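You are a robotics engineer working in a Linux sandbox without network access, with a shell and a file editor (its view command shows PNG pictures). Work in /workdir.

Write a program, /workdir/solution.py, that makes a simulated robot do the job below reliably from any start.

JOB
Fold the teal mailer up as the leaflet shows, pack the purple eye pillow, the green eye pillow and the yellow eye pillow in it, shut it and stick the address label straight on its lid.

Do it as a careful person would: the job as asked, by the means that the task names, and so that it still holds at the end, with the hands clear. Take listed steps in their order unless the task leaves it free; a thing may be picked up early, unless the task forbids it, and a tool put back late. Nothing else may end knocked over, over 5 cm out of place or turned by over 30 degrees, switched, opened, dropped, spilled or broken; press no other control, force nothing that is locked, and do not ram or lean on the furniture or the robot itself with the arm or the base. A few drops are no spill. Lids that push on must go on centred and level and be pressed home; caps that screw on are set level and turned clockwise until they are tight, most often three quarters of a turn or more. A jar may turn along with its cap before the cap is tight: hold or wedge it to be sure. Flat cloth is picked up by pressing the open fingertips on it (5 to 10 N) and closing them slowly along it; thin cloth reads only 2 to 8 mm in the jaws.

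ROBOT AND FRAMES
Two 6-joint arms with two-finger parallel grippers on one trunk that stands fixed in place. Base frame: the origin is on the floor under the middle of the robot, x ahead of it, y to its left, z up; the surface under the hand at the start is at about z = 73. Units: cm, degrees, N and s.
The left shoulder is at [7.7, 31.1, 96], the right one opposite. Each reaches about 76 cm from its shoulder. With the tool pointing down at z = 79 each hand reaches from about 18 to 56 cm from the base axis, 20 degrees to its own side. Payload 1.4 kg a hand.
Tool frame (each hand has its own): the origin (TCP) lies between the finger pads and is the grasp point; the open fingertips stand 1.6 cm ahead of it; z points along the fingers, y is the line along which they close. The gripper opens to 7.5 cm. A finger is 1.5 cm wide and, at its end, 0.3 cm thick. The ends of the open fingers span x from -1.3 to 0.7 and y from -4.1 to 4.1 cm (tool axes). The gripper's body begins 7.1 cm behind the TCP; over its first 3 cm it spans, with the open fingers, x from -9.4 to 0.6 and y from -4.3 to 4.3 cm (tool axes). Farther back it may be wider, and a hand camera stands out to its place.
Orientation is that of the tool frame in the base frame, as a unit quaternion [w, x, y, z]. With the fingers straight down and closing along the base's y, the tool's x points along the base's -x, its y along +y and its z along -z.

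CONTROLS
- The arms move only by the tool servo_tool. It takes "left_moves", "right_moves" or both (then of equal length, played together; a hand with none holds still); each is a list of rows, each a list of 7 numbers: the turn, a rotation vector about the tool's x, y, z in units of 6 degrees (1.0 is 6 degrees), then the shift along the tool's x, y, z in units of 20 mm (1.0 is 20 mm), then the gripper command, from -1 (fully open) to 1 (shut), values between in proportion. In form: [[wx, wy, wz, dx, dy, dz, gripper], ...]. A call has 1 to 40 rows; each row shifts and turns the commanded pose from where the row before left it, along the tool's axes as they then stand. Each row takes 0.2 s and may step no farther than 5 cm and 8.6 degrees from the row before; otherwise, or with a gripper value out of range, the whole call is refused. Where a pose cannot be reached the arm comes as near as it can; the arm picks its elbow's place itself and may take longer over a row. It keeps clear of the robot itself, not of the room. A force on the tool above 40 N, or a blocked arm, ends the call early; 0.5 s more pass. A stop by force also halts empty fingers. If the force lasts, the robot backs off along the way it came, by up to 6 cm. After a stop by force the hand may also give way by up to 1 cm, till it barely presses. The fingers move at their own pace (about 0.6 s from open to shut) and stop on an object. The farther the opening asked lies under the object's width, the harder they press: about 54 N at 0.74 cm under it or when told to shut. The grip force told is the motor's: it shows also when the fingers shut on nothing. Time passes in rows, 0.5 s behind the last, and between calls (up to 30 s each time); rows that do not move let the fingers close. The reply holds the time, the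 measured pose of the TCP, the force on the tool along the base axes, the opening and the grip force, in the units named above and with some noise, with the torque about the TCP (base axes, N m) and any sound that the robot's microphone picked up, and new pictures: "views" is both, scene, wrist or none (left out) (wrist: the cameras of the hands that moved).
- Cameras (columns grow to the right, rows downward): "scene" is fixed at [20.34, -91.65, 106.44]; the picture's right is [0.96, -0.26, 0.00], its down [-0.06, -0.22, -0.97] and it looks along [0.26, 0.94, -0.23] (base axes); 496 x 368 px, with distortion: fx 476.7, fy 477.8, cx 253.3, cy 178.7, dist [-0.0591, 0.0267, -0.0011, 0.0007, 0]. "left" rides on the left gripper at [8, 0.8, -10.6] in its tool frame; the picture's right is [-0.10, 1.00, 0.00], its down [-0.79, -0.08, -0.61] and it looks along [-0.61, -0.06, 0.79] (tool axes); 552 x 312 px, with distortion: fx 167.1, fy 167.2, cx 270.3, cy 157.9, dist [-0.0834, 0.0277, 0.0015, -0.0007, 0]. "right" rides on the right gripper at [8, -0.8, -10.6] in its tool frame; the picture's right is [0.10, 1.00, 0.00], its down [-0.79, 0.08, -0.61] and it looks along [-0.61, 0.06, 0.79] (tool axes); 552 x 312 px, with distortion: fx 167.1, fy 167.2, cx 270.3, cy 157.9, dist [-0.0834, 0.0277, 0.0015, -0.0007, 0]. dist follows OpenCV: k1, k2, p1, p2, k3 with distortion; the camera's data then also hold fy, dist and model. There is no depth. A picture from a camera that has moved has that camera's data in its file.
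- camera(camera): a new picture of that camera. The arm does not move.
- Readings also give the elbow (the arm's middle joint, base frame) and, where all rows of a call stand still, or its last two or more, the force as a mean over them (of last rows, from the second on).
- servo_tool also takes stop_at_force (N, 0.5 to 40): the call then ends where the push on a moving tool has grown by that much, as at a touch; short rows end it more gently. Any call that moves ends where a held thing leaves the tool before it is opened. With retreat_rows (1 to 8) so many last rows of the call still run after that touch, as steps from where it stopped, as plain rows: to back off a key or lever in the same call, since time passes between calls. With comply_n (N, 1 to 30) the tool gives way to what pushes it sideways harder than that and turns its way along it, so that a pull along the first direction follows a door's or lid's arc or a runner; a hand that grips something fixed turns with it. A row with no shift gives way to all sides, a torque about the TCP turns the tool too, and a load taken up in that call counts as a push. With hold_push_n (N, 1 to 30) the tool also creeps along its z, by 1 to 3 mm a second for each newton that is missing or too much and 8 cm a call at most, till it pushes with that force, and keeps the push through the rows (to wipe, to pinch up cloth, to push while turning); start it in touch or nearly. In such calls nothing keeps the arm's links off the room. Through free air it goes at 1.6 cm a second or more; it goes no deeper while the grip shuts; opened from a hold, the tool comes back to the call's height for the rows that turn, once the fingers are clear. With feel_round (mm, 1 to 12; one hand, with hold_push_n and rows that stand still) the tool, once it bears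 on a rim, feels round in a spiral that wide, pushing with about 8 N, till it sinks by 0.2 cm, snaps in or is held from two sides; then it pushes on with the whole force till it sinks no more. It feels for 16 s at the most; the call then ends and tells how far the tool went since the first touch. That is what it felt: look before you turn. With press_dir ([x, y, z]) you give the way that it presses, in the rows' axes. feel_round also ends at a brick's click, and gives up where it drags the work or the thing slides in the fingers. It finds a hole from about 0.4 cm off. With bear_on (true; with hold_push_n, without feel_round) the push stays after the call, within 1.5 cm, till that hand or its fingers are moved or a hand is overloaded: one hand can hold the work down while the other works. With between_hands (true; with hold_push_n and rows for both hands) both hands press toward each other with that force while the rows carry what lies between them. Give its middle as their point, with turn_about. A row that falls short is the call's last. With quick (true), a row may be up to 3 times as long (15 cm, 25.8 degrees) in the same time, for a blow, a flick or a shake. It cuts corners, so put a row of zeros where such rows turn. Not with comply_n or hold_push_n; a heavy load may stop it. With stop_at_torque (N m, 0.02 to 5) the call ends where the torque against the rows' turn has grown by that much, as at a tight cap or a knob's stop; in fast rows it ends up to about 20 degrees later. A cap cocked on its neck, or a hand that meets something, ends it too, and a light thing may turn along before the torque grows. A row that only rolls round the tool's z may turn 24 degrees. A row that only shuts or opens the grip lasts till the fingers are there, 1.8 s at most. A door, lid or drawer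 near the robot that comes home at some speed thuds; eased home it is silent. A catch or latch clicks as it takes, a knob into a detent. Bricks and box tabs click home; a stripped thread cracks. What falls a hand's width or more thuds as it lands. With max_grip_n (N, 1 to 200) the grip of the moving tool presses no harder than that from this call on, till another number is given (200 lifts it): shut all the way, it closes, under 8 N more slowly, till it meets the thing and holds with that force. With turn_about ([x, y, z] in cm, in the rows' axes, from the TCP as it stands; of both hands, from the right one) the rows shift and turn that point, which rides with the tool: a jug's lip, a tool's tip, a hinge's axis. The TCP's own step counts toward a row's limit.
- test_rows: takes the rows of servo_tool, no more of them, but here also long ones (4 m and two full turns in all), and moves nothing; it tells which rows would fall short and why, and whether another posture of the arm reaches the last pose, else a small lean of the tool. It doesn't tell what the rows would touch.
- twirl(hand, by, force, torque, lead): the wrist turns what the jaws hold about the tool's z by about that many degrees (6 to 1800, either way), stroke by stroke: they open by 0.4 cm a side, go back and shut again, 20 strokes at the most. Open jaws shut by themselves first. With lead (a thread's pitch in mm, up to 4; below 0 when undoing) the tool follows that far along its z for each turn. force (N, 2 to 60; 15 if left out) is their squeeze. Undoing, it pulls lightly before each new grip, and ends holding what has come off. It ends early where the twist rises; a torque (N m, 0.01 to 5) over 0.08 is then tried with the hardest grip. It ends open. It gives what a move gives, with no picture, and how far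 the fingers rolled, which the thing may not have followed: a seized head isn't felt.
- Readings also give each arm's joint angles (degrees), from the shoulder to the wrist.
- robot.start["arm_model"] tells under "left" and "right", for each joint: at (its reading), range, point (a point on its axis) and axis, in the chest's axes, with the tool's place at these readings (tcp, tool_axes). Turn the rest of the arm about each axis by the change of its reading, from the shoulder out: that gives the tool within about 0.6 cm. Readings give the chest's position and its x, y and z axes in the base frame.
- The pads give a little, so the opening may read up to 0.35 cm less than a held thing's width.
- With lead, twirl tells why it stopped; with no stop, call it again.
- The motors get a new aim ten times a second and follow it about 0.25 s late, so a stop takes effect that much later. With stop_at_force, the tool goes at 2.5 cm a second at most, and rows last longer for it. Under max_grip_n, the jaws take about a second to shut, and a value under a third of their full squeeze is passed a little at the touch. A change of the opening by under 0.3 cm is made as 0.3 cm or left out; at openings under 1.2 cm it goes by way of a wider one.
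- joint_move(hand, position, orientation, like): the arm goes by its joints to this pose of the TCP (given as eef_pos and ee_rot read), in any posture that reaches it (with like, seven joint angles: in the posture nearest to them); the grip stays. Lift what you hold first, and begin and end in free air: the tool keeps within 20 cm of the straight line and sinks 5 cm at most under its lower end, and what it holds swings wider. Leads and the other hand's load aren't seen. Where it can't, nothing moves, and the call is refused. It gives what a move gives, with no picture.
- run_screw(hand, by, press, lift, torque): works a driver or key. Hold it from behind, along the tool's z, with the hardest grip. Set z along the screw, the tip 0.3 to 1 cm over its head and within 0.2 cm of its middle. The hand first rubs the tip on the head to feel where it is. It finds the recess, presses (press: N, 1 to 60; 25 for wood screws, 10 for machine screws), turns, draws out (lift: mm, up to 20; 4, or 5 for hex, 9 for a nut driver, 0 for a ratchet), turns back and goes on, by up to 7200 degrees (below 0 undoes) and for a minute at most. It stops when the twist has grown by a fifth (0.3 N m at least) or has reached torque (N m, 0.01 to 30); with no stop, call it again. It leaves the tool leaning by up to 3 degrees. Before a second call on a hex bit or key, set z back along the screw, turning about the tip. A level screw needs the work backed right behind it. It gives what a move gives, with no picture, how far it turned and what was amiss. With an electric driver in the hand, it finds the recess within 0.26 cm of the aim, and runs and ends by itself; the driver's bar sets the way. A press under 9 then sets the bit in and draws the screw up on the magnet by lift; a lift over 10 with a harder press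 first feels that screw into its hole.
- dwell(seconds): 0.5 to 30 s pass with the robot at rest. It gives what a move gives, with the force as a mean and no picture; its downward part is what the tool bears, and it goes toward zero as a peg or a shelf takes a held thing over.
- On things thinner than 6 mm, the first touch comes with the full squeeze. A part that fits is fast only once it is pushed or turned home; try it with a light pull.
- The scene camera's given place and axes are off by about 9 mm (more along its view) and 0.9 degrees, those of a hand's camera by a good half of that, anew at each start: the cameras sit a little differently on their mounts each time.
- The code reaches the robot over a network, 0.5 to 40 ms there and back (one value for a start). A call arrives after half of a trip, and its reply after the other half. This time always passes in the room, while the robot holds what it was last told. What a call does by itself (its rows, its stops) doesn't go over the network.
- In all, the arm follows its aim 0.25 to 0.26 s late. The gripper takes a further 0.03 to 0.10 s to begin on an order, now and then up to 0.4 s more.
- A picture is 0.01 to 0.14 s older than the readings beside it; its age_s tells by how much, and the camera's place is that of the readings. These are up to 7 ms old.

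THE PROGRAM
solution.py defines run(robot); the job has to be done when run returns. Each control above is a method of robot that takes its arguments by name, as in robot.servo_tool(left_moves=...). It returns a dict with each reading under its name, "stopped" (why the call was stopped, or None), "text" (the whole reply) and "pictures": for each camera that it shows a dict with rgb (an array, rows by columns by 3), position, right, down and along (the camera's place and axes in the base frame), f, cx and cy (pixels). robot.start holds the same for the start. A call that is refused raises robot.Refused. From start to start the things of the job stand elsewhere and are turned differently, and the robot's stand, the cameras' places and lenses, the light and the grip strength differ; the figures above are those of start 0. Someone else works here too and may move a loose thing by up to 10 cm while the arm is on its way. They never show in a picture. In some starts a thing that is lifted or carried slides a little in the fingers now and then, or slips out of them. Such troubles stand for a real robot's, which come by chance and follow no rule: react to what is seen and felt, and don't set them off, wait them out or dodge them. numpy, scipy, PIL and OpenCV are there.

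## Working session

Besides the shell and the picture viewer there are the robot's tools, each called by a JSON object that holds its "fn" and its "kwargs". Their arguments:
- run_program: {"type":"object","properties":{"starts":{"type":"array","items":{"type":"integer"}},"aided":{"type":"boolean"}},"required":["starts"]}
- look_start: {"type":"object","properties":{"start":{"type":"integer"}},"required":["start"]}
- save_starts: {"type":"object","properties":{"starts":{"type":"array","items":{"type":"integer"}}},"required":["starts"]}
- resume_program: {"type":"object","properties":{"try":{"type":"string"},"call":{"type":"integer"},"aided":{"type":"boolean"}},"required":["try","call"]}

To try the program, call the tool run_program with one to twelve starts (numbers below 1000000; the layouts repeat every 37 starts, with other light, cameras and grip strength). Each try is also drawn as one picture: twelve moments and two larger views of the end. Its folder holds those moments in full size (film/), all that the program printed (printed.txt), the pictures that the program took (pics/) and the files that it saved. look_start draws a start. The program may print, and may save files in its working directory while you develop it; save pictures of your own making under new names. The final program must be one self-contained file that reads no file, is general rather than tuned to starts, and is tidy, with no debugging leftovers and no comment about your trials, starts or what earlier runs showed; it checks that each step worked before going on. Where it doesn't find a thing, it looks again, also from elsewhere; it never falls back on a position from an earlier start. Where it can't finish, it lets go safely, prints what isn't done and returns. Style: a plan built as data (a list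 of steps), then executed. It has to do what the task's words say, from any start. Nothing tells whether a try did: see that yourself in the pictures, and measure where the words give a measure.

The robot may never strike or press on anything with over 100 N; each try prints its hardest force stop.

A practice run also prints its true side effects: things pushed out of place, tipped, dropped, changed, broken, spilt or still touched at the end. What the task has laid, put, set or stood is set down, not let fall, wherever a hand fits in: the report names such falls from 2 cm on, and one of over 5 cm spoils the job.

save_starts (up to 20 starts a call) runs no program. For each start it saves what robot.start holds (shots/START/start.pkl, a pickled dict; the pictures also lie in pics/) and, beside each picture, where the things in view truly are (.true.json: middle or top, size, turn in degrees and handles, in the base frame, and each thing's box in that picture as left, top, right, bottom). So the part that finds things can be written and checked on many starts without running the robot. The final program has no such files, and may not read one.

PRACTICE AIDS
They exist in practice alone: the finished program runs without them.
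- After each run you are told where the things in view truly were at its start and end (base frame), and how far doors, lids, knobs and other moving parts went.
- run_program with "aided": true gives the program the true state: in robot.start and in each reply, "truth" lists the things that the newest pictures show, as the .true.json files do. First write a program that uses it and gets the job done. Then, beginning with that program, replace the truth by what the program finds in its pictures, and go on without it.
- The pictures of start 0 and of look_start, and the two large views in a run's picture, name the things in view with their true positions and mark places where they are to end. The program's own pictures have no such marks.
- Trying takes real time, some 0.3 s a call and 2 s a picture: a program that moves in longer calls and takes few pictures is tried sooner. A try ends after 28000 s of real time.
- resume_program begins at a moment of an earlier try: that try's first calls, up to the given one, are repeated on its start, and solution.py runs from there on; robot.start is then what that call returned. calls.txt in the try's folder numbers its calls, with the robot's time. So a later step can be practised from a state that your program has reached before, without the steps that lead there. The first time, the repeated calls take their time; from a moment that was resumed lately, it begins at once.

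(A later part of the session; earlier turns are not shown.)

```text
truly, parts that move: teal mailer left inner wall turns from 90 (shut) to 0 (open) degrees: 0 at the start, -0.3 to 110.7 on the way, 94.3 at the end; teal mailer left wall top turns from 90 (shut) to 0 (open) degrees: 0 at the start, -0.3 to 99.3 on the way, 85 at the end; teal mailer left outer wall turns from 90 (shut) to 0 (open) degrees: 0 at the start, -4.8 to 90.4 on the way, 89.6 at the end; teal mailer left back ear turns from 90 (shut) to 0 (open) degrees: 0 at the start, -31.9 to 159 on the way, 89.6 at the end; teal mailer back wall turns from 90 (shut) to 0 (open) degrees: -0 at the start, -0.1 to 150.2 on the way, 91.2 at the end; teal mailer right outer wall turns from 90 (shut) to 0 (open) degrees: 0 at the start, -0.1 to 90.4 on the way, 89.7 at the end; teal mailer left front ear turns from 90 (shut) to 0 (open) degrees: -0 at the start, -0 to 170.3 on the way, 89.6 at the end; teal mailer right back ear turns from 90 (shut) to 0 (open) degrees: 0 at the start, -15.1 to 167.7 on the way, 89.6 at the end
The mailer is folded, packed, shut and labelled.

start 203: the program ran to its end; ended at 828 s after 506 calls; force stops 1, the hardest at 40 N; side effects: none; picture: runs/137_start203/film.png
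truly, at the start (base frame, cm): teal mailer middle [41.2, -0.6, 73.1], turned -89.0 degrees; eye pillow middle [31.9, 32.8, 73.9], turned -10.0 degrees; teal mailer inside top [41.6, -0.6, 73.3], turned -89.0 degrees; eye pillow middle [43.5, 34.4, 73.9], turned -6.0 degrees; eye pillow middle [63.4, 29.8, 73.9], turned -79.0 degrees; address label middle [48.9, -34.4, 80.5], turned -89.0 degrees; teal mailer left inner wall middle [40.9, 20.6, 73.1], turned to 0.0 degrees (shut 90.0, open 0.0); teal mailer left wall top middle [41.0, 17.1, 73.1], turned to 0.0 degrees (shut 90.0, open 0.0); teal mailer left front ear middle [31.3, 12.8, 73.1], turned to -0.0 degrees (shut 90.0, open 0.0); teal mailer left outer wall middle [41.0, 13.5, 73.1], turned to 0.0 degrees (shut 90.0, open 0.0); teal mailer front wall middle [31.3, -0.7, 73.1], turned to 0.0 degrees (shut 90.0, open 0.0); teal mailer right front ear middle [31.5, -14.2, 73.1], turned to -0.0 degrees (shut 90.0, open 0.0); teal mailer left back ear middle [50.8, 13.0, 73.1], turned to 0.0 degrees (shut 90.0, open 0.0); teal mailer right outer wall middle [41.3, -14.7, 73.1], turned to 0.0 degrees (shut 90.0, open 0.0); teal mailer right wall top middle [41.4, -18.3, 73.1], turned to 0.0 degrees (shut 90.0, open 0.0); teal mailer right inner wall middle [41.4, -21.8, 73.1], turned to 0.0 degrees (shut 90.0, open 0.0)
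truly, at the end (base frame, cm): address label middle [47.4, 0.9, 79.6], turned -81.0 degrees; label feeder middle [52.7, -34.4, 76.7], turned -89.0 degrees; teal mailer left wall top middle [44.5, 12.7, 79.6], turned to 91.4 degrees (shut 90.0, open 0.0); foam insert middle [41.7, 53.5, 75.3], turned -89.0 degrees; teal mailer left outer wall middle [44.4, 13.1, 76.4], turned to 89.6 degrees (shut 90.0, open 0.0); teal mailer left inner wall middle [44.5, 12.4, 76.4], turned to 88.0 degrees (shut 90.0, open 0.0); tear bar middle [33.5, -58.0, 75.4], turned -90.0 degrees; guide rod middle [38.4, -58.0, 75.0], turned -90.0 degrees; bar holder middle [35.7, -58.0, 74.0], turned -90.0 degrees; teal mailer right wall top middle [48.8, -7.8, 79.7], turned to 89.7 degrees (shut 90.0, open 0.0); cheek plate middle [51.7, -54.6, 76.4], turned -90.0 degrees; teal mailer right outer wall middle [48.9, -8.2, 76.4], turned to 89.6 degrees (shut 90.0, open 0.0); teal mailer right inner wall middle [48.7, -7.5, 76.5], turned to 89.7 degrees (shut 90.0, open 0.0); cheek plate middle [51.7, -58.2, 76.4], turned -90.0 degrees; teal mailer lid middle [46.7, 2.5, 79.4], turned to 90.9 degrees (shut 90.0, open 0.0); greeting card middle [59.3, 52.5, 76.6], turned -90.0 degrees
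truly, parts that move: teal mailer left inner wall turns from 90 (shut) to 0 (open) degrees: 0 at the start, -0.4 to 109.9 on the way, 88 at the end; teal mailer left wall top turns from 90 (shut) to 0 (open) degrees: 0 at the start, -0.2 to 99.5 on the way, 91.4 at the end; teal mailer left front ear turns from 90 (shut) to 0 (open) degrees: -0 at the start, -0 to 164.9 on the way, 89.6 at the end; teal mailer left outer wall turns from 90 (shut) to 0 (open) degrees: 0 at the start, -2.8 to 90.4 on the way, 89.6 at the end; teal mailer front wall turns from 90 (shut) to 0 (open) degrees: 0 at the start, 0 to 89.5 on the way, 89.2 at the end; teal mailer right front ear turns from 90 (shut) to 0 (open) degrees: -0 at the start, -0 to 169.2 on the way, 89.6 at the end; teal mailer left back ear turns from 90 (shut) to 0 (open) degrees: 0 at the start, -29.6 to 161.1 on the way, 89.6 at the end; teal mailer right outer wall turns from 90 (shut) to 0 (open) degrees: 0 at the start, -0.1 to 90.4 on the way, 89.6 at the end
The mailer is folded, packed, shut and labelled.

start 204: the program ran to its end; ended at 1388 s after 838 calls; force stops 1, the hardest at 40 N; side effects: none; picture: runs/137_start204/film.png
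truly, at the start (base frame, cm): teal mailer middle [41.3, -10.7, 73.1], turned -90.0 degrees; eye pillow middle [36.8, 22.6, 73.9], turned -128.0 degrees; teal mailer inside top [41.7, -10.7, 73.3], turned -90.0 degrees; eye pillow middle [46.8, 36.9, 73.9], turned -12.0 degrees; eye pillow middle [52.5, 21.2, 73.9], turned -107.0 degrees; address label middle [60.8, -35.4, 80.5], turned -65.0 degrees; teal mailer front wall middle [31.4, -10.7, 73.1], turned to 0.0 degrees (shut 90.0, open 0.0); teal mailer left front ear middle [31.5, 2.7, 73.1], turned to -0.0 degrees (shut 90.0, open 0.0); teal mailer right front ear middle [31.6, -24.2, 73.1], turned to -0.0 degrees (shut 90.0, open 0.0); teal mailer left outer wall middle [41.3, 3.4, 73.1], turned to 0.0 degrees (shut 90.0, open 0.0); teal mailer right outer wall middle [41.3, -24.8, 73.1], turned to 0.0 degrees (shut 90.0, open 0.0); foam insert middle [41.7, 48.5, 75.3], turned -89.0 degrees; teal mailer back wall middle [51.2, -10.7, 73.1], turned to -0.0 degrees (shut 90.0, open 0.0); teal mailer left wall top middle [41.2, 7.0, 73.1], turned to 0.0 degrees (shut 90.0, open 0.0); teal mailer right wall top middle [41.3, -28.4, 73.1], turned to 0.0 degrees (shut 90.0, open 0.0); teal mailer left inner wall middle [41.2, 10.5, 73.1], turned to 0.0 degrees (shut 90.0, open 0.0)
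truly, at the end (base frame, cm): address label middle [46.5, 0.4, 79.6], turned -80.0 degrees; foam insert middle [41.7, 48.5, 75.3], turned -89.0 degrees; teal mailer left wall top middle [44.0, 12.7, 79.7], turned to 89.4 degrees (shut 90.0, open 0.0); teal mailer left outer wall middle [44.0, 13.1, 76.4], turned to 89.6 degrees (shut 90.0, open 0.0); teal mailer left inner wall middle [44.1, 12.4, 76.5], turned to 90.0 degrees (shut 90.0, open 0.0); teal mailer right wall top middle [48.0, -7.9, 79.7], turned to 77.2 degrees (shut 90.0, open 0.0); teal mailer right outer wall middle [48.0, -8.3, 76.4], turned to 89.7 degrees (shut 90.0, open 0.0); teal mailer right inner wall middle [47.9, -7.6, 76.6], turned to 102.0 degrees (shut 90.0, open 0.0); tear bar middle [33.5, -63.0, 75.4], turned -90.0 degrees; greeting card middle [59.3, 47.5, 76.6], turned -90.0 degrees; guide rod middle [38.4, -63.0, 75.0], turned -90.0 degrees; bar holder middle [35.7, -63.0, 74.0], turned -90.0 degrees; card holder middle [59.2, 47.5, 73.9], turned -90.0 degrees; label feeder middle [64.2, -33.8, 76.7], turned -65.0 degrees; teal mailer lid middle [46.0, 2.4, 79.4], turned to 90.9 degrees (shut 90.0, open 0.0); teal mailer front wall middle [39.4, 1.1, 76.4], turned to 89.2 degrees (shut 90.0, open 0.0)
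truly, parts that move: teal mailer front wall turns from 90 (shut) to 0 (open) degrees: 0 at the start, 0 to 89.8 on the way, 89.2 at the end; teal mailer left front ear turns from 90 (shut) to 0 (open) degrees: -0 at the start, -0 to 167.7 on the way, 89.6 at the end; teal mailer right front ear turns from 90 (shut) to 0 (open) degrees: -0 at the start, -0.2 to 162.9 on the way, 89.6 at the end; teal mailer left outer wall turns from 90 (shut) to 0 (open) degrees: 0 at the start, -4.7 to 90.4 on the way, 89.6 at the end; teal mailer right outer wall turns from 90 (shut) to 0 (open) degrees: 0 at the start, -0.1 to 90.7 on the way, 89.7 at the end; teal mailer back wall turns from 90 (shut) to 0 (open) degrees: -0 at the start, -0.1 to 149.7 on the way, 91.2 at the end; teal mailer left wall top turns from 90 (shut) to 0 (open) degrees: 0 at the start, -0.1 to 99.4 on the way, 89.4 at the end; teal mailer right wall top turns from 90 (shut) to 0 (open) degrees: 0 at the start, 0 to 80.8 on the way, 77.2 at the end
The mailer is folded, packed, shut and labelled.

start 205: the program ran to its end; ended at 250 s after 177 calls; force stops 0; side effects: none; picture: runs/137_start205/film.png
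truly, at the start (base frame, cm): teal mailer middle [27.5, -1.3, 73.1], turned -94.0 degrees; eye pillow middle [21.7, 36.4, 73.9], turned 171.0 degrees; teal mailer inside top [27.9, -1.4, 73.3], turned -94.0 degrees; eye pillow middle [34.9, 35.5, 73.9], turned -31.0 degrees; eye pillow middle [44.3, 20.8, 73.9], turned 71.0 degrees; address label middle [45.9, -24.6, 80.5], turned -125.0 degrees; teal mailer left inner wall middle [29.0, 19.8, 73.1], turned to 0.0 degrees (shut 90.0, open 0.0); teal mailer right outer wall middle [26.5, -15.4, 73.1], turned to 0.0 degrees (shut 90.0, open 0.0); teal mailer back wall middle [37.4, -2.0, 73.1], turned to -0.0 degrees (shut 90.0, open 0.0); teal mailer front wall middle [17.6, -0.6, 73.1], turned to 0.0 degrees (shut 90.0, open 0.0); teal mailer left wall top middle [28.8, 16.3, 73.1], turned to 0.0 degrees (shut 90.0, open 0.0); teal mailer right back ear middle [36.3, -15.5, 73.1], turned to 0.0 degrees (shut 90.0, open 0.0); teal mailer right wall top middle [26.2, -19.0, 73.1], turned to 0.0 degrees (shut 90.0, open 0.0); teal mailer right front ear middle [16.8, -14.1, 73.1], turned to -0.0 degrees (shut 90.0, open 0.0); teal mailer left back ear middle [38.2, 11.4, 73.1], turned to 0.0 degrees (shut 90.0, open 0.0); teal mailer left outer wall middle [28.5, 12.7, 73.1], turned to 0.0 degrees (shut 90.0, open 0.0)
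truly, at the end (base frame, cm): teal mailer middle [32.0, 0.6, 73.2], turned -91.0 degrees; eye pillow middle [21.7, 36.4, 73.9], turned 171.0 degrees; teal mailer inside top [32.4, 0.6, 73.3], turned -91.0 degrees; eye pillow middle [53.0, 38.0, 73.9], turned 179.0 degrees; eye pillow middle [35.8, 43.4, 73.9], turned 0.0 degrees; address label middle [45.9, -24.6, 80.5], turned -125.0 degrees; teal mailer left inner wall middle [32.3, 21.9, 73.2], turned to -0.0 degrees (shut 90.0, open 0.0); teal mailer right inner wall middle [31.7, -20.6, 73.2], turned to 0.0 degrees (shut 90.0, open 0.0); label feeder middle [49.0, -26.8, 76.7], turned -125.0 degrees; teal mailer left wall top middle [32.2, 18.3, 73.2], turned to 0.6 degrees (shut 90.0, open 0.0); teal mailer right wall top middle [31.7, -17.0, 73.2], turned to 0.0 degrees (shut 90.0, open 0.0); foam insert middle [31.7, 53.5, 75.3], turned -89.0 degrees; teal mailer left outer wall middle [32.2, 14.7, 73.2], turned to 0.0 degrees (shut 90.0, open 0.0); teal mailer right outer wall middle [31.8, -13.5, 73.2], turned to 0.0 degrees (shut 90.0, open 0.0); teal mailer left front ear middle [22.4, 14.3, 73.2], turned to 0.0 degrees (shut 90.0, open 0.0); cheek plate middle [41.7, -54.6, 76.4], turned -90.0 degrees
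truly, parts that move: teal mailer left inner wall turns from 90 (shut) to 0 (open) degrees: 0 at the start, 0 to 0 on the way, -0 at the end; teal mailer right outer wall turns from 90 (shut) to 0 (open) degrees: 0 at the start, 0 to 0.1 on the way, 0 at the end; teal mailer back wall turns from 90 (shut) to 0 (open) degrees: -0 at the start, -0.1 to -0 on the way, -0 at the end; teal mailer front wall turns from 90 (shut) to 0 (open) degrees: 0 at the start, 0 to 0.1 on the way, 0.1 at the end; teal mailer left wall top turns from 90 (shut) to 0 (open) degrees: 0 at the start, 0 to 0.6 on the way, 0.6 at the end; teal mailer right back ear turns from 90 (shut) to 0 (open) degrees: 0 at the start, 0 to 0 on the way, 0 at the end; teal mailer right wall top turns from 90 (shut) to 0 (open) degrees: 0 at the start, 0 to 0 on the way, 0 at the end; teal mailer right front ear turns from 90 (shut) to 0 (open) degrees: -0 at the start, -0 to -0 on the way, 0 at the end
Could not raise the back wall: a pose is out of reach. Not done: raise the back wall, crease the back wall, slide the mailer back, fold the front and the right side, fold the left side, pack the purple eye pillow, pack the green eye pillow, pack the yellow eye pillow, fold the flaps of the lid, tuck the lid in, press the lid home, stick the label on, take the hands away.

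start 206: the program ran to its end; ended at 841 s after 524 calls; force stops 0; side effects: none; picture: runs/137_start206/film.png
truly, at the start (base frame, cm): teal mailer middle [41.7, 3.5, 73.1], turned -110.0 degrees; eye pillow middle [32.6, 37.0, 73.9], turned -154.0 degrees; teal mailer inside top [42.0, 3.4, 73.3], turned -110.0 degrees; eye pillow middle [47.7, 38.8, 73.9], turned -179.0 degrees; eye pillow middle [64.7, 20.9, 73.9], turned -10.0 degrees; address label middle [56.8, -26.8, 80.5], turned -120.0 degrees; teal mailer right front ear middle [27.9, -5.9, 73.1], turned to -0.0 degrees (shut 90.0, open 0.0); teal mailer left front ear middle [37.0, 19.5, 73.1], turned to -0.0 degrees (shut 90.0, open 0.0); teal mailer right outer wall middle [36.9, -9.8, 73.1], turned to 0.0 degrees (shut 90.0, open 0.0); teal mailer front wall middle [32.4, 6.8, 73.1], turned to 0.0 degrees (shut 90.0, open 0.0); teal mailer right wall top middle [35.7, -13.1, 73.1], turned to 0.0 degrees (shut 90.0, open 0.0); teal mailer right inner wall middle [34.5, -16.5, 73.1], turned to 0.0 degrees (shut 90.0, open 0.0); teal mailer left wall top middle [47.6, 20.2, 73.1], turned to 0.0 degrees (shut 90.0, open 0.0); teal mailer left outer wall middle [46.4, 16.8, 73.1], turned to 0.0 degrees (shut 90.0, open 0.0); teal mailer left inner wall middle [48.8, 23.5, 73.1], turned to 0.0 degrees (shut 90.0, open 0.0); teal mailer right back ear middle [46.3, -12.5, 73.1], turned to 0.0 degrees (shut 90.0, open 0.0)
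truly, at the end (base frame, cm): address label middle [46.1, -0.2, 79.6], turned -77.0 degrees; teal mailer left wall top middle [43.4, 12.2, 79.7], turned to 85.8 degrees (shut 90.0, open 0.0); teal mailer left front ear middle [39.8, 11.4, 76.3], turned to 89.6 degrees (shut 90.0, open 0.0); foam insert middle [41.7, 53.5, 75.3], turned -89.0 degrees; teal mailer left outer wall middle [43.3, 12.5, 76.4], turned to 89.6 degrees (shut 90.0, open 0.0); teal mailer left inner wall middle [43.5, 11.8, 76.5], turned to 93.5 degrees (shut 90.0, open 0.0); tear bar middle [33.5, -58.0, 75.4], turned -90.0 degrees; guide rod middle [38.4, -58.0, 75.0], turned -90.0 degrees; bar holder middle [35.7, -58.0, 74.0], turned -90.0 degrees; teal mailer right wall top middle [47.9, -8.3, 79.7], turned to 88.8 degrees (shut 90.0, open 0.0); label feeder middle [60.1, -28.7, 76.7], turned -120.0 degrees; cheek plate middle [51.7, -54.6, 76.4], turned -90.0 degrees; teal mailer right outer wall middle [48.0, -8.7, 76.4], turned to 89.6 degrees (shut 90.0, open 0.0); teal mailer right inner wall middle [47.8, -8.0, 76.5], turned to 90.5 degrees (shut 90.0, open 0.0); cheek plate middle [51.7, -58.2, 76.4], turned -90.0 degrees; teal mailer lid middle [45.7, 1.9, 79.4], turned to 90.9 degrees (shut 90.0, open 0.0)
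truly, parts that move: teal mailer right front ear turns from 90 (shut) to 0 (open) degrees: -0 at the start, -0 to 165.2 on the way, 89.6 at the end; teal mailer left front ear turns from 90 (shut) to 0 (open) degrees: -0 at the start, -0 to 169.7 on the way, 89.6 at the end; teal mailer right outer wall turns from 90 (shut) to 0 (open) degrees: 0 at the start, -0.1 to 90.4 on the way, 89.6 at the end; teal mailer front wall turns from 90 (shut) to 0 (open) degrees: 0 at the start, 0 to 89.7 on the way, 89.2 at the end; teal mailer right wall top turns from 90 (shut) to 0 (open) degrees: 0 at the start, 0 to 99.2 on the way, 88.8 at the end; teal mailer right inner wall turns from 90 (shut) to 0 (open) degrees: 0 at the start, 0 to 110.6 on the way, 90.5 at the end; teal mailer left wall top turns from 90 (shut) to 0 (open) degrees: 0 at the start, -0.3 to 99.3 on the way, 85.8 at the end; teal mailer left outer wall turns from 90 (shut) to 0 (open) degrees: 0 at the start, -3 to 90.4 on the way, 89.6 at the end
The mailer is folded, packed, shut and labelled.

start 207: the program ran to its end; ended at 829 s after 510 calls; force stops 0; side effects: none; picture: runs/137_start207/film.png
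truly, at the start (base frame, cm): teal mailer middle [29.2, -10.7, 73.1], turned -73.0 degrees; eye pillow middle [26.7, 25.6, 73.9], turned -51.0 degrees; teal mailer inside top [29.6, -10.6, 73.3], turned -73.0 degrees; eye pillow middle [45.3, 31.1, 73.9], turned 122.0 degrees; eye pillow middle [49.4, 16.2, 73.9], turned 17.0 degrees; address label middle [51.3, -35.5, 80.5], turned -98.0 degrees; teal mailer back wall middle [38.7, -7.8, 73.1], turned to -0.0 degrees (shut 90.0, open 0.0); teal mailer front wall middle [19.8, -13.6, 73.1], turned to 0.0 degrees (shut 90.0, open 0.0); teal mailer right outer wall middle [33.4, -24.2, 73.1], turned to 0.0 degrees (shut 90.0, open 0.0); teal mailer left back ear middle [34.6, 5.1, 73.1], turned to 0.0 degrees (shut 90.0, open 0.0); teal mailer right back ear middle [42.6, -20.7, 73.1], turned to 0.0 degrees (shut 90.0, open 0.0); teal mailer right front ear middle [23.9, -26.5, 73.1], turned to -0.0 degrees (shut 90.0, open 0.0); teal mailer right wall top middle [34.5, -27.6, 73.1], turned to 0.0 degrees (shut 90.0, open 0.0); teal mailer left inner wall middle [23.0, 9.6, 73.1], turned to 0.0 degrees (shut 90.0, open 0.0); teal mailer left wall top middle [24.0, 6.2, 73.1], turned to 0.0 degrees (shut 90.0, open 0.0); teal mailer left outer wall middle [25.1, 2.8, 73.1], turned to 0.0 degrees (shut 90.0, open 0.0)
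truly, at the end (base frame, cm): address label middle [47.0, 1.6, 79.6], turned -75.0 degrees; foam insert middle [31.7, 43.5, 75.3], turned -89.0 degrees; greeting card middle [49.3, 42.5, 76.6], turned -90.0 degrees; teal mailer left wall top middle [43.5, 13.7, 79.7], turned to 84.0 degrees (shut 90.0, open 0.0); card holder middle [49.2, 42.5, 73.9], turned -90.0 degrees; teal mailer left outer wall middle [43.4, 14.0, 76.4], turned to 89.6 degrees (shut 90.0, open 0.0); teal mailer left inner wall middle [43.6, 13.3, 76.5], turned to 95.4 degrees (shut 90.0, open 0.0); lavender tube middle [49.2, 49.5, 76.8], turned -90.0 degrees; label feeder middle [55.1, -36.0, 76.7], turned -98.0 degrees; roll-on bottle middle [49.2, 55.0, 76.2], turned -90.0 degrees; gift tray middle [31.7, 62.0, 75.1], turned -90.0 degrees; teal mailer right wall top middle [49.2, -6.5, 79.7], turned to 88.9 degrees (shut 90.0, open 0.0); pillow mist bottle middle [49.2, 60.5, 77.2], turned -90.0 degrees; teal mailer lid middle [46.5, 3.6, 79.4], turned to 91.3 degrees (shut 90.0, open 0.0); teal mailer right outer wall middle [49.3, -6.9, 76.4], turned to 89.6 degrees (shut 90.0, open 0.0); teal mailer front wall middle [40.0, 1.8, 76.4], turned to 89.6 degrees (shut 90.0, open 0.0)
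truly, parts that move: teal mailer back wall turns from 90 (shut) to 0 (open) degrees: -0 at the start, -0.1 to 149.6 on the way, 90.7 at the end; teal mailer front wall turns from 90 (shut) to 0 (open) degrees: 0 at the start, 0 to 91.2 on the way, 89.6 at the end; teal mailer right outer wall turns from 90 (shut) to 0 (open) degrees: 0 at the start, -0.1 to 90.4 on the way, 89.6 at the end; teal mailer left back ear turns from 90 (shut) to 0 (open) degrees: 0 at the start, -30.1 to 161.1 on the way, 89.6 at the end; teal mailer right back ear turns from 90 (shut) to 0 (open) degrees: 0 at the start, -13.9 to 169.6 on the way, 89.6 at the end; teal mailer right front ear turns from 90 (shut) to 0 (open) degrees: -0 at the start, -0.2 to 168.1 on the way, 89.6 at the end; teal mailer right wall top turns from 90 (shut) to 0 (open) degrees: 0 at the start, 0 to 99.2 on the way, 88.9 at the end; teal mailer left inner wall turns from 90 (shut) to 0 (open) degrees: 0 at the start, -0.4 to 110.8 on the way, 95.4 at the end
The mailer is folded, packed, shut and labelled.

start 208: the program ran to its end; ended at 334 s after 221 calls; force stops 0; side effects: order box on the floor; picture: runs/137_start208/film.png
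truly, at the start (base frame, cm): teal mailer middle [43.5, -7.7, 73.1], turned -117.0 degrees; eye pillow middle [37.7, 26.5, 73.9], turned -89.0 degrees; teal mailer inside top [43.9, -7.8, 73.3], turned -117.0 degrees; eye pillow middle [63.2, 25.2, 73.9], turned 35.0 degrees; eye pillow middle [64.9, 11.2, 73.9], turned 134.0 degrees; address label middle [61.7, -40.8, 80.5], turned -109.0 degrees; teal mailer left front ear middle [40.8, 8.8, 73.1], turned to -0.0 degrees (shut 90.0, open 0.0); tear bar middle [38.5, -73.0, 75.4], turned -90.0 degrees; teal mailer left wall top middle [51.5, 8.2, 73.1], turned to 0.0 degrees (shut 90.0, open 0.0); teal mailer left inner wall middle [53.0, 11.3, 73.1], turned to 0.0 degrees (shut 90.0, open 0.0); teal mailer left outer wall middle [49.9, 4.9, 73.1], turned to 0.0 degrees (shut 90.0, open 0.0); guide rod middle [43.4, -73.0, 75.0], turned -90.0 degrees; bar holder middle [40.7, -73.0, 74.0], turned -90.0 degrees; teal mailer front wall middle [34.7, -3.2, 73.1], turned to 0.0 degrees (shut 90.0, open 0.0); foam insert middle [46.7, 38.5, 75.3], turned -89.0 degrees; teal mailer right inner wall middle [34.0, -26.6, 73.1], turned to 0.0 degrees (shut 90.0, open 0.0)
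truly, at the end (base frame, cm): teal mailer middle [28.0, -38.6, 5.7], turned -119.0 degrees; eye pillow middle [38.4, 23.2, 73.9], turned 179.0 degrees; teal mailer inside top [28.3, -38.7, 5.5], turned -119.0 degrees; eye pillow middle [63.2, 25.2, 73.9], turned 35.0 degrees; eye pillow middle [68.5, 11.4, 73.9], turned 131.0 degrees; address label middle [61.7, -40.8, 80.5], turned -109.0 degrees; foam insert middle [46.7, 38.5, 75.3], turned -89.0 degrees; gift tray middle [46.7, 57.0, 75.1], turned -90.0 degrees; greeting card middle [64.3, 37.5, 76.6], turned -90.0 degrees; lavender tube middle [64.2, 44.5, 76.8], turned -90.0 degrees; card holder middle [64.2, 37.5, 73.9], turned -90.0 degrees; label feeder middle [65.3, -42.0, 76.7], turned -109.0 degrees; roll-on bottle middle [64.2, 50.0, 76.2], turned -90.0 degrees; pillow mist bottle middle [64.2, 55.5, 77.2], turned -90.0 degrees; tear bar middle [38.5, -73.0, 75.4], turned -90.0 degrees
truly, parts that move: teal mailer left front ear turns from 90 (shut) to 0 (open) degrees: -0 at the start, -0.2 to 0.1 on the way, -0.2 at the end; teal mailer left wall top turns from 90 (shut) to 0 (open) degrees: 0 at the start, -1.2 to 1 on the way, 0.4 at the end; teal mailer left inner wall turns from 90 (shut) to 0 (open) degrees: 0 at the start, -0.4 to 0.7 on the way, 0.5 at the end; teal mailer left outer wall turns from 90 (shut) to 0 (open) degrees: 0 at the start, -1.7 to 2.7 on the way, -1.7 at the end; teal mailer front wall turns from 90 (shut) to 0 (open) degrees: 0 at the start, -0.3 to 2.1 on the way, 1.1 at the end; teal mailer right inner wall turns from 90 (shut) to 0 (open) degrees: 0 at the start, -1.5 to 0.3 on the way, 0.2 at the end; teal mailer right wall top turns from 90 (shut) to 0 (open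) degrees: 0 at the start, -1.5 to 0.5 on the way, -0 at the end; teal mailer right outer wall turns from 90 (shut) to 0 (open) degrees: 0 at the start, -4.5 to 1.1 on the way, 0 at the end
Could not raise the back wall: the right hand cannot reach. Not done: raise the back wall, crease the back wall, slide the mailer back, fold the front and the right side, fold the left side, pack the purple eye pillow, pack the green eye pillow, pack the yellow eye pillow, fold the flaps of the lid, tuck the lid in, press the lid home, stick the label on, take the hands away.

start 209: the program ran to its end; ended at 808 s after 513 calls; force stops 0; side effects: none; picture: runs/137_start209/film.png
truly, at the start (base frame, cm): teal mailer middle [39.4, -7.6, 73.1], turned -72.0 degrees; eye pillow middle [33.4, 31.1, 73.9], turned 25.0 degrees; teal mailer inside top [39.8, -7.5, 73.3], turned -72.0 degrees; eye pillow middle [49.6, 23.1, 73.9], turned 3.0 degrees; eye pillow middle [60.6, 32.5, 73.9], turned -87.0 degrees; address label middle [59.6, -34.3, 80.5], turned -60.0 degrees; teal mailer front wall middle [30.0, -10.6, 73.1], turned to 0.0 degrees (shut 90.0, open 0.0); teal mailer left front ear middle [26.0, 2.3, 73.1], turned to -0.0 degrees (shut 90.0, open 0.0); foam insert middle [41.7, 48.5, 75.3], turned -89.0 degrees; teal mailer left outer wall middle [35.2, 5.8, 73.1], turned to 0.0 degrees (shut 90.0, open 0.0); teal mailer right front ear middle [34.2, -23.4, 73.1], turned to -0.0 degrees (shut 90.0, open 0.0); teal mailer left wall top middle [34.1, 9.2, 73.1], turned to 0.0 degrees (shut 90.0, open 0.0); gift tray middle [41.7, 67.0, 75.1], turned -90.0 degrees; teal mailer left inner wall middle [33.0, 12.6, 73.1], turned to 0.0 degrees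 (shut 90.0, open 0.0); teal mailer right outer wall middle [43.7, -21.1, 73.1], turned to 0.0 degrees (shut 90.0, open 0.0); teal mailer back wall middle [48.9, -4.6, 73.1], turned to -0.0 degrees (shut 90.0, open 0.0)
truly, at the end (base frame, cm): address label middle [44.7, 1.1, 79.6], turned -82.0 degrees; foam insert middle [41.7, 48.5, 75.3], turned -89.0 degrees; teal mailer left wall top middle [42.0, 12.8, 79.7], turned to 88.1 degrees (shut 90.0, open 0.0); teal mailer left outer wall middle [42.0, 13.2, 76.4], turned to 89.6 degrees (shut 90.0, open 0.0); teal mailer left inner wall middle [42.1, 12.5, 76.5], turned to 91.3 degrees (shut 90.0, open 0.0); teal mailer right wall top middle [46.3, -7.8, 79.7], turned to 87.4 degrees (shut 90.0, open 0.0); teal mailer right outer wall middle [46.4, -8.1, 76.4], turned to 89.6 degrees (shut 90.0, open 0.0); teal mailer right inner wall middle [46.2, -7.4, 76.5], turned to 91.9 degrees (shut 90.0, open 0.0); tear bar middle [33.5, -63.0, 75.4], turned -90.0 degrees; greeting card middle [59.3, 47.5, 76.6], turned -90.0 degrees; guide rod middle [38.4, -63.0, 75.0], turned -90.0 degrees; bar holder middle [35.7, -63.0, 74.0], turned -90.0 degrees; label feeder middle [62.9, -32.4, 76.7], turned -60.0 degrees; teal mailer lid middle [44.2, 2.5, 79.4], turned to 90.9 degrees (shut 90.0, open 0.0); card holder middle [59.2, 47.5, 73.9], turned -90.0 degrees; teal mailer front wall middle [37.6, 1.2, 76.4], turned to 89.2 degrees (shut 90.0, open 0.0)
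truly, parts that move: teal mailer front wall turns from 90 (shut) to 0 (open) degrees: 0 at the start, 0 to 89.6 on the way, 89.2 at the end; teal mailer left front ear turns from 90 (shut) to 0 (open) degrees: -0 at the start, -0 to 166.5 on the way, 89.6 at the end; teal mailer left outer wall turns from 90 (shut) to 0 (open) degrees: 0 at the start, -2.9 to 90.4 on the way, 89.6 at the end; teal mailer right front ear turns from 90 (shut) to 0 (open) degrees: -0 at the start, -0.1 to 169.6 on the way, 89.6 at the end; teal mailer left wall top turns from 90 (shut) to 0 (open) degrees: 0 at the start, -0.2 to 99.4 on the way, 88.1 at the end; teal mailer left inner wall turns from 90 (shut) to 0 (open) degrees: 0 at the start, -0.3 to 110.9 on the way, 91.3 at the end; teal mailer right outer wall turns from 90 (shut) to 0 (open) degrees: 0 at the start, -0.1 to 90.3 on the way, 89.6 at the end; teal mailer back wall turns from 90 (shut) to 0 (open) degrees: -0 at the start, -0.1 to 149.9 on the way, 91.2 at the end
The mailer is folded, packed, shut and labelled.

start 210: the program ran to its end; ended at 1416 s after 833 calls; force stops 0; side effects: none; picture: runs/137_start210/film.png
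truly, at the start (base frame, cm): teal mailer middle [33.7, -12.6, 73.1], turned -74.0 degrees; eye pillow middle [27.3, 21.7, 73.9], turned -23.0 degrees; teal mailer inside top [34.1, -12.5, 73.3], turned -74.0 degrees; eye pillow middle [38.3, 18.3, 73.9], turned 17.0 degrees; eye pillow middle [54.5, 21.9, 73.9], turned -178.0 degrees; address label middle [50.9, -35.4, 80.5], turned -113.0 degrees; teal mailer back wall middle [43.2, -9.8, 73.1], turned to -0.0 degrees (shut 90.0, open 0.0); teal mailer right outer wall middle [37.6, -26.2, 73.1], turned to 0.0 degrees (shut 90.0, open 0.0); foam insert middle [36.7, 43.5, 75.3], turned -89.0 degrees; teal mailer front wall middle [24.2, -15.4, 73.1], turned to 0.0 degrees (shut 90.0, open 0.0); teal mailer right back ear middle [46.8, -22.8, 73.1], turned to 0.0 degrees (shut 90.0, open 0.0); teal mailer right wall top middle [38.6, -29.6, 73.1], turned to 0.0 degrees (shut 90.0, open 0.0); teal mailer right front ear middle [28.1, -28.3, 73.1], turned to -0.0 degrees (shut 90.0, open 0.0); teal mailer right inner wall middle [39.6, -33.0, 73.1], turned to 0.0 degrees (shut 90.0, open 0.0); teal mailer left outer wall middle [29.8, 0.9, 73.1], turned to 0.0 degrees (shut 90.0, open 0.0); teal mailer lid middle [52.6, -7.1, 73.1], turned to -0.0 degrees (shut 90.0, open 0.0)
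truly, at the end (base frame, cm): teal mailer middle [40.9, 2.4, 73.1], turned -92.0 degrees; eye pillow middle [44.2, 35.2, 73.9], turned 175.0 degrees; eye pillow middle [36.1, 34.4, 73.9], turned 0.0 degrees; eye pillow middle [52.8, 31.0, 73.9], turned 179.0 degrees; address label middle [46.7, -30.4, 73.5], turned -113.0 degrees; foam insert middle [36.7, 43.8, 75.3], turned -87.0 degrees; teal mailer left inner wall middle [41.6, 23.7, 73.2], turned to -0.1 degrees (shut 90.0, open 0.0); teal mailer left front ear middle [35.2, 13.3, 77.4], turned to 87.2 degrees (shut 90.0, open 0.0); teal mailer left wall top middle [41.5, 20.1, 73.2], turned to -0.1 degrees (shut 90.0, open 0.0); teal mailer left lid wing middle [49.7, 14.2, 86.2], turned to 12.8 degrees (shut 90.0, open 0.0); teal mailer right wall top middle [40.3, -12.8, 78.3], turned to 34.7 degrees (shut 90.0, open 0.0); teal mailer left outer wall middle [41.4, 16.5, 73.2], turned to 0.3 degrees (shut 90.0, open 0.0); teal mailer right inner wall middle [40.4, -10.0, 80.0], turned to 71.8 degrees (shut 90.0, open 0.0); teal mailer left back ear middle [45.4, 13.2, 76.6], turned to 82.3 degrees (shut 90.0, open 0.0); label feeder middle [54.4, -36.9, 76.7], turned -113.0 degrees; greeting card middle [54.3, 42.5, 76.6], turned -90.0 degrees
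truly, parts that move: teal mailer back wall turns from 90 (shut) to 0 (open) degrees: -0 at the start, -0.1 to 150 on the way, 83.1 at the end; teal mailer right outer wall turns from 90 (shut) to 0 (open) degrees: 0 at the start, -0.1 to 90.5 on the way, 47.4 at the end; teal mailer front wall turns from 90 (shut) to 0 (open) degrees: 0 at the start, 0 to 88.5 on the way, 54 at the end; teal mailer right back ear turns from 90 (shut) to 0 (open) degrees: 0 at the start, -20.7 to 167.6 on the way, 87.2 at the end; teal mailer right wall top turns from 90 (shut) to 0 (open) degrees: 0 at the start, -18.8 to 74.6 on the way, 34.7 at the end; teal mailer right front ear turns from 90 (shut) to 0 (open) degrees: -0 at the start, -0 to 167.4 on the way, 87.6 at the end; teal mailer right inner wall turns from 90 (shut) to 0 (open) degrees: 0 at the start, 0 to 147.1 on the way, 71.8 at the end; teal mailer left outer wall turns from 90 (shut) to 0 (open) degrees: 0 at the start, -3 to 5.9 on the way, 0.3 at the end
Could not fold the front and the right side: the right side wall does not lock. Not done: fold the front and the right side, fold the left side, pack the purple eye pillow, pack the green eye pillow, pack the yellow eye pillow, fold the flaps of the lid, tuck the lid in, press the lid home, stick the label on, take the hands away.

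start 211: the program ran to its end; ended at 835 s after 506 calls; force stops 0; side effects: none; picture: runs/137_start211/film.png
truly, at the start (base frame, cm): teal mailer middle [35.0, -18.6, 73.1], turned -87.0 degrees; eye pillow middle [32.9, 18.4, 73.9], turned 103.0 degrees; teal mailer inside top [35.4, -18.6, 73.3], turned -87.0 degrees; eye pillow middle [45.9, 14.6, 73.9], turned 22.0 degrees; eye pillow middle [62.1, 10.5, 73.9], turned -14.0 degrees; address label middle [47.3, -52.5, 80.5], turned -98.0 degrees; foam insert middle [41.7, 38.5, 75.3], turned -89.0 degrees; teal mailer front wall middle [25.1, -19.1, 73.1], turned to 0.0 degrees (shut 90.0, open 0.0); gift tray middle [41.7, 57.0, 75.1], turned -90.0 degrees; teal mailer right outer wall middle [35.8, -32.7, 73.1], turned to 0.0 degrees (shut 90.0, open 0.0); teal mailer right front ear middle [26.0, -32.6, 73.1], turned to -0.0 degrees (shut 90.0, open 0.0); teal mailer back wall middle [44.9, -18.0, 73.1], turned to -0.0 degrees (shut 90.0, open 0.0); teal mailer right wall top middle [36.0, -36.2, 73.1], turned to 0.0 degrees (shut 90.0, open 0.0); teal mailer right back ear middle [45.5, -31.5, 73.1], turned to 0.0 degrees (shut 90.0, open 0.0); teal mailer right inner wall middle [36.2, -39.8, 73.1], turned to 0.0 degrees (shut 90.0, open 0.0); teal mailer left outer wall middle [34.2, -4.5, 73.1], turned to 0.0 degrees (shut 90.0, open 0.0)
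truly, at the end (base frame, cm): address label middle [46.5, 1.0, 79.6], turned -78.0 degrees; foam insert middle [41.7, 38.5, 75.3], turned -89.0 degrees; teal mailer left wall top middle [43.7, 13.1, 79.7], turned to 88.8 degrees (shut 90.0, open 0.0); teal mailer left outer wall middle [43.6, 13.5, 76.4], turned to 89.6 degrees (shut 90.0, open 0.0); teal mailer left inner wall middle [43.8, 12.8, 76.5], turned to 90.6 degrees (shut 90.0, open 0.0); gift tray middle [41.7, 57.0, 75.1], turned -90.0 degrees; greeting card middle [59.3, 37.5, 76.6], turned -90.0 degrees; label feeder middle [51.0, -53.0, 76.7], turned -98.0 degrees; card holder middle [59.2, 37.5, 73.9], turned -90.0 degrees; teal mailer right wall top middle [48.4, -7.4, 79.7], turned to 89.8 degrees (shut 90.0, open 0.0); lavender tube middle [59.2, 44.5, 76.8], turned -90.0 degrees; teal mailer right outer wall middle [48.5, -7.7, 76.4], turned to 89.6 degrees (shut 90.0, open 0.0); teal mailer right inner wall middle [48.3, -7.0, 76.5], turned to 89.6 degrees (shut 90.0, open 0.0); teal mailer lid middle [46.1, 2.9, 79.4], turned to 91.0 degrees (shut 90.0, open 0.0); roll-on bottle middle [59.2, 50.0, 76.2], turned -90.0 degrees; teal mailer front wall middle [39.5, 1.4, 76.4], turned to 89.3 degrees (shut 90.0, open 0.0)
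truly, parts that move: teal mailer front wall turns from 90 (shut) to 0 (open) degrees: 0 at the start, 0 to 89.5 on the way, 89.3 at the end; teal mailer right outer wall turns from 90 (shut) to 0 (open) degrees: 0 at the start, -0.1 to 90.4 on the way, 89.6 at the end; teal mailer right front ear turns from 90 (shut) to 0 (open) degrees: -0 at the start, -0 to 167.5 on the way, 89.6 at the end; teal mailer back wall turns from 90 (shut) to 0 (open) degrees: -0 at the start, -0.1 to 150.2 on the way, 91.1 at the end; teal mailer right wall top turns from 90 (shut) to 0 (open) degrees: 0 at the start, 0 to 99.4 on the way, 89.8 at the end; teal mailer right back ear turns from 90 (shut) to 0 (open) degrees: 0 at the start, -22.9 to 171.8 on the way, 89.6 at the end; teal mailer right inner wall turns from 90 (shut) to 0 (open) degrees: 0 at the start, -0.1 to 112 on the way, 89.6 at the end; teal mailer left outer wall turns from 90 (shut) to 0 (open) degrees: 0 at the start, 0 to 90.4 on the way, 89.6 at the end
The mailer is folded, packed, shut and labelled.
```

```bash
cd /workdir; ls runs/137_start208 runs/137_start208/pics | head -80; sed -n 95,135p runs/137_start208/calls.txt | cut -c1-200
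```

```text
runs/137_start208:
calls.txt
film
film.png
pics
printed.txt
solution.py

runs/137_start208/pics:
000_left.json
000_left.png
000_right.json
000_right.png
000_scene.json
000_scene.png
003_scene.json
003_scene.png
004_left.json
004_left.png
005_right.json
005_right.png
007_left.json
007_left.png
010_left.json
010_left.png
012_left.json
012_left.png
014_left.json
014_left.png
017_left.json
017_left.png
019_left.json
019_left.png
023_left.json
023_left.png
026_left.json
026_left.png
028_left.json
028_left.png
030_left.json
030_left.png
034_right.json
034_right.png
037_right.json
037_right.png
039_right.json
039_right.png
041_right.json
041_right.png
044_right.json
044_right.png
046_right.json
046_right.png
050_right.json
050_right.png
053_right.json
053_right.png
055_right.json
055_right.png
057_right.json
057_right.png
060_left.json
060_left.png
061_right.json
061_right.png
062_scene.json
062_scene.png
065_left.json
065_left.png
081_left.json
081_left.png
093_left.json
093_left.png
095_left.json
095_left.png
097_left.json
097_left.png
099_left.json
099_left.png
102_left.json
95 165.2 s camera
96 165.2 s camera
97 167.4 s servo_tool
98 168.3 s servo_tool
99 168.4 s camera
100 168.4 s camera
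101 169.7 s servo_tool
102 174.5 s servo_tool
103 175.7 s servo_tool
104 175.7 s camera
105 175.7 s camera
106 175.8 s camera
107 177.8 s servo_tool
108 177.8 s camera
109 177.9 s camera
110 179.3 s servo_tool
111 181.7 s servo_tool
112 184.0 s servo_tool
113 185.9 s servo_tool
114 188.2 s servo_tool
115 190.2 s servo_tool
116 191.9 s servo_tool
117 192.0 s camera
118 192.0 s camera
119 193.0 s servo_tool
120 193.0 s camera
121 193.1 s camera
122 194.5 s servo_tool
123 196.9 s servo_tool
124 199.2 s servo_tool
125 201.1 s servo_tool
126 203.1 s servo_tool
127 205.0 s servo_tool
128 206.8 s servo_tool
129 206.8 s camera
130 206.8 s camera
131 207.8 s servo_tool
132 207.8 s camera
133 207.9 s camera
134 209.4 s servo_tool
135 211.7 s servo_tool
```

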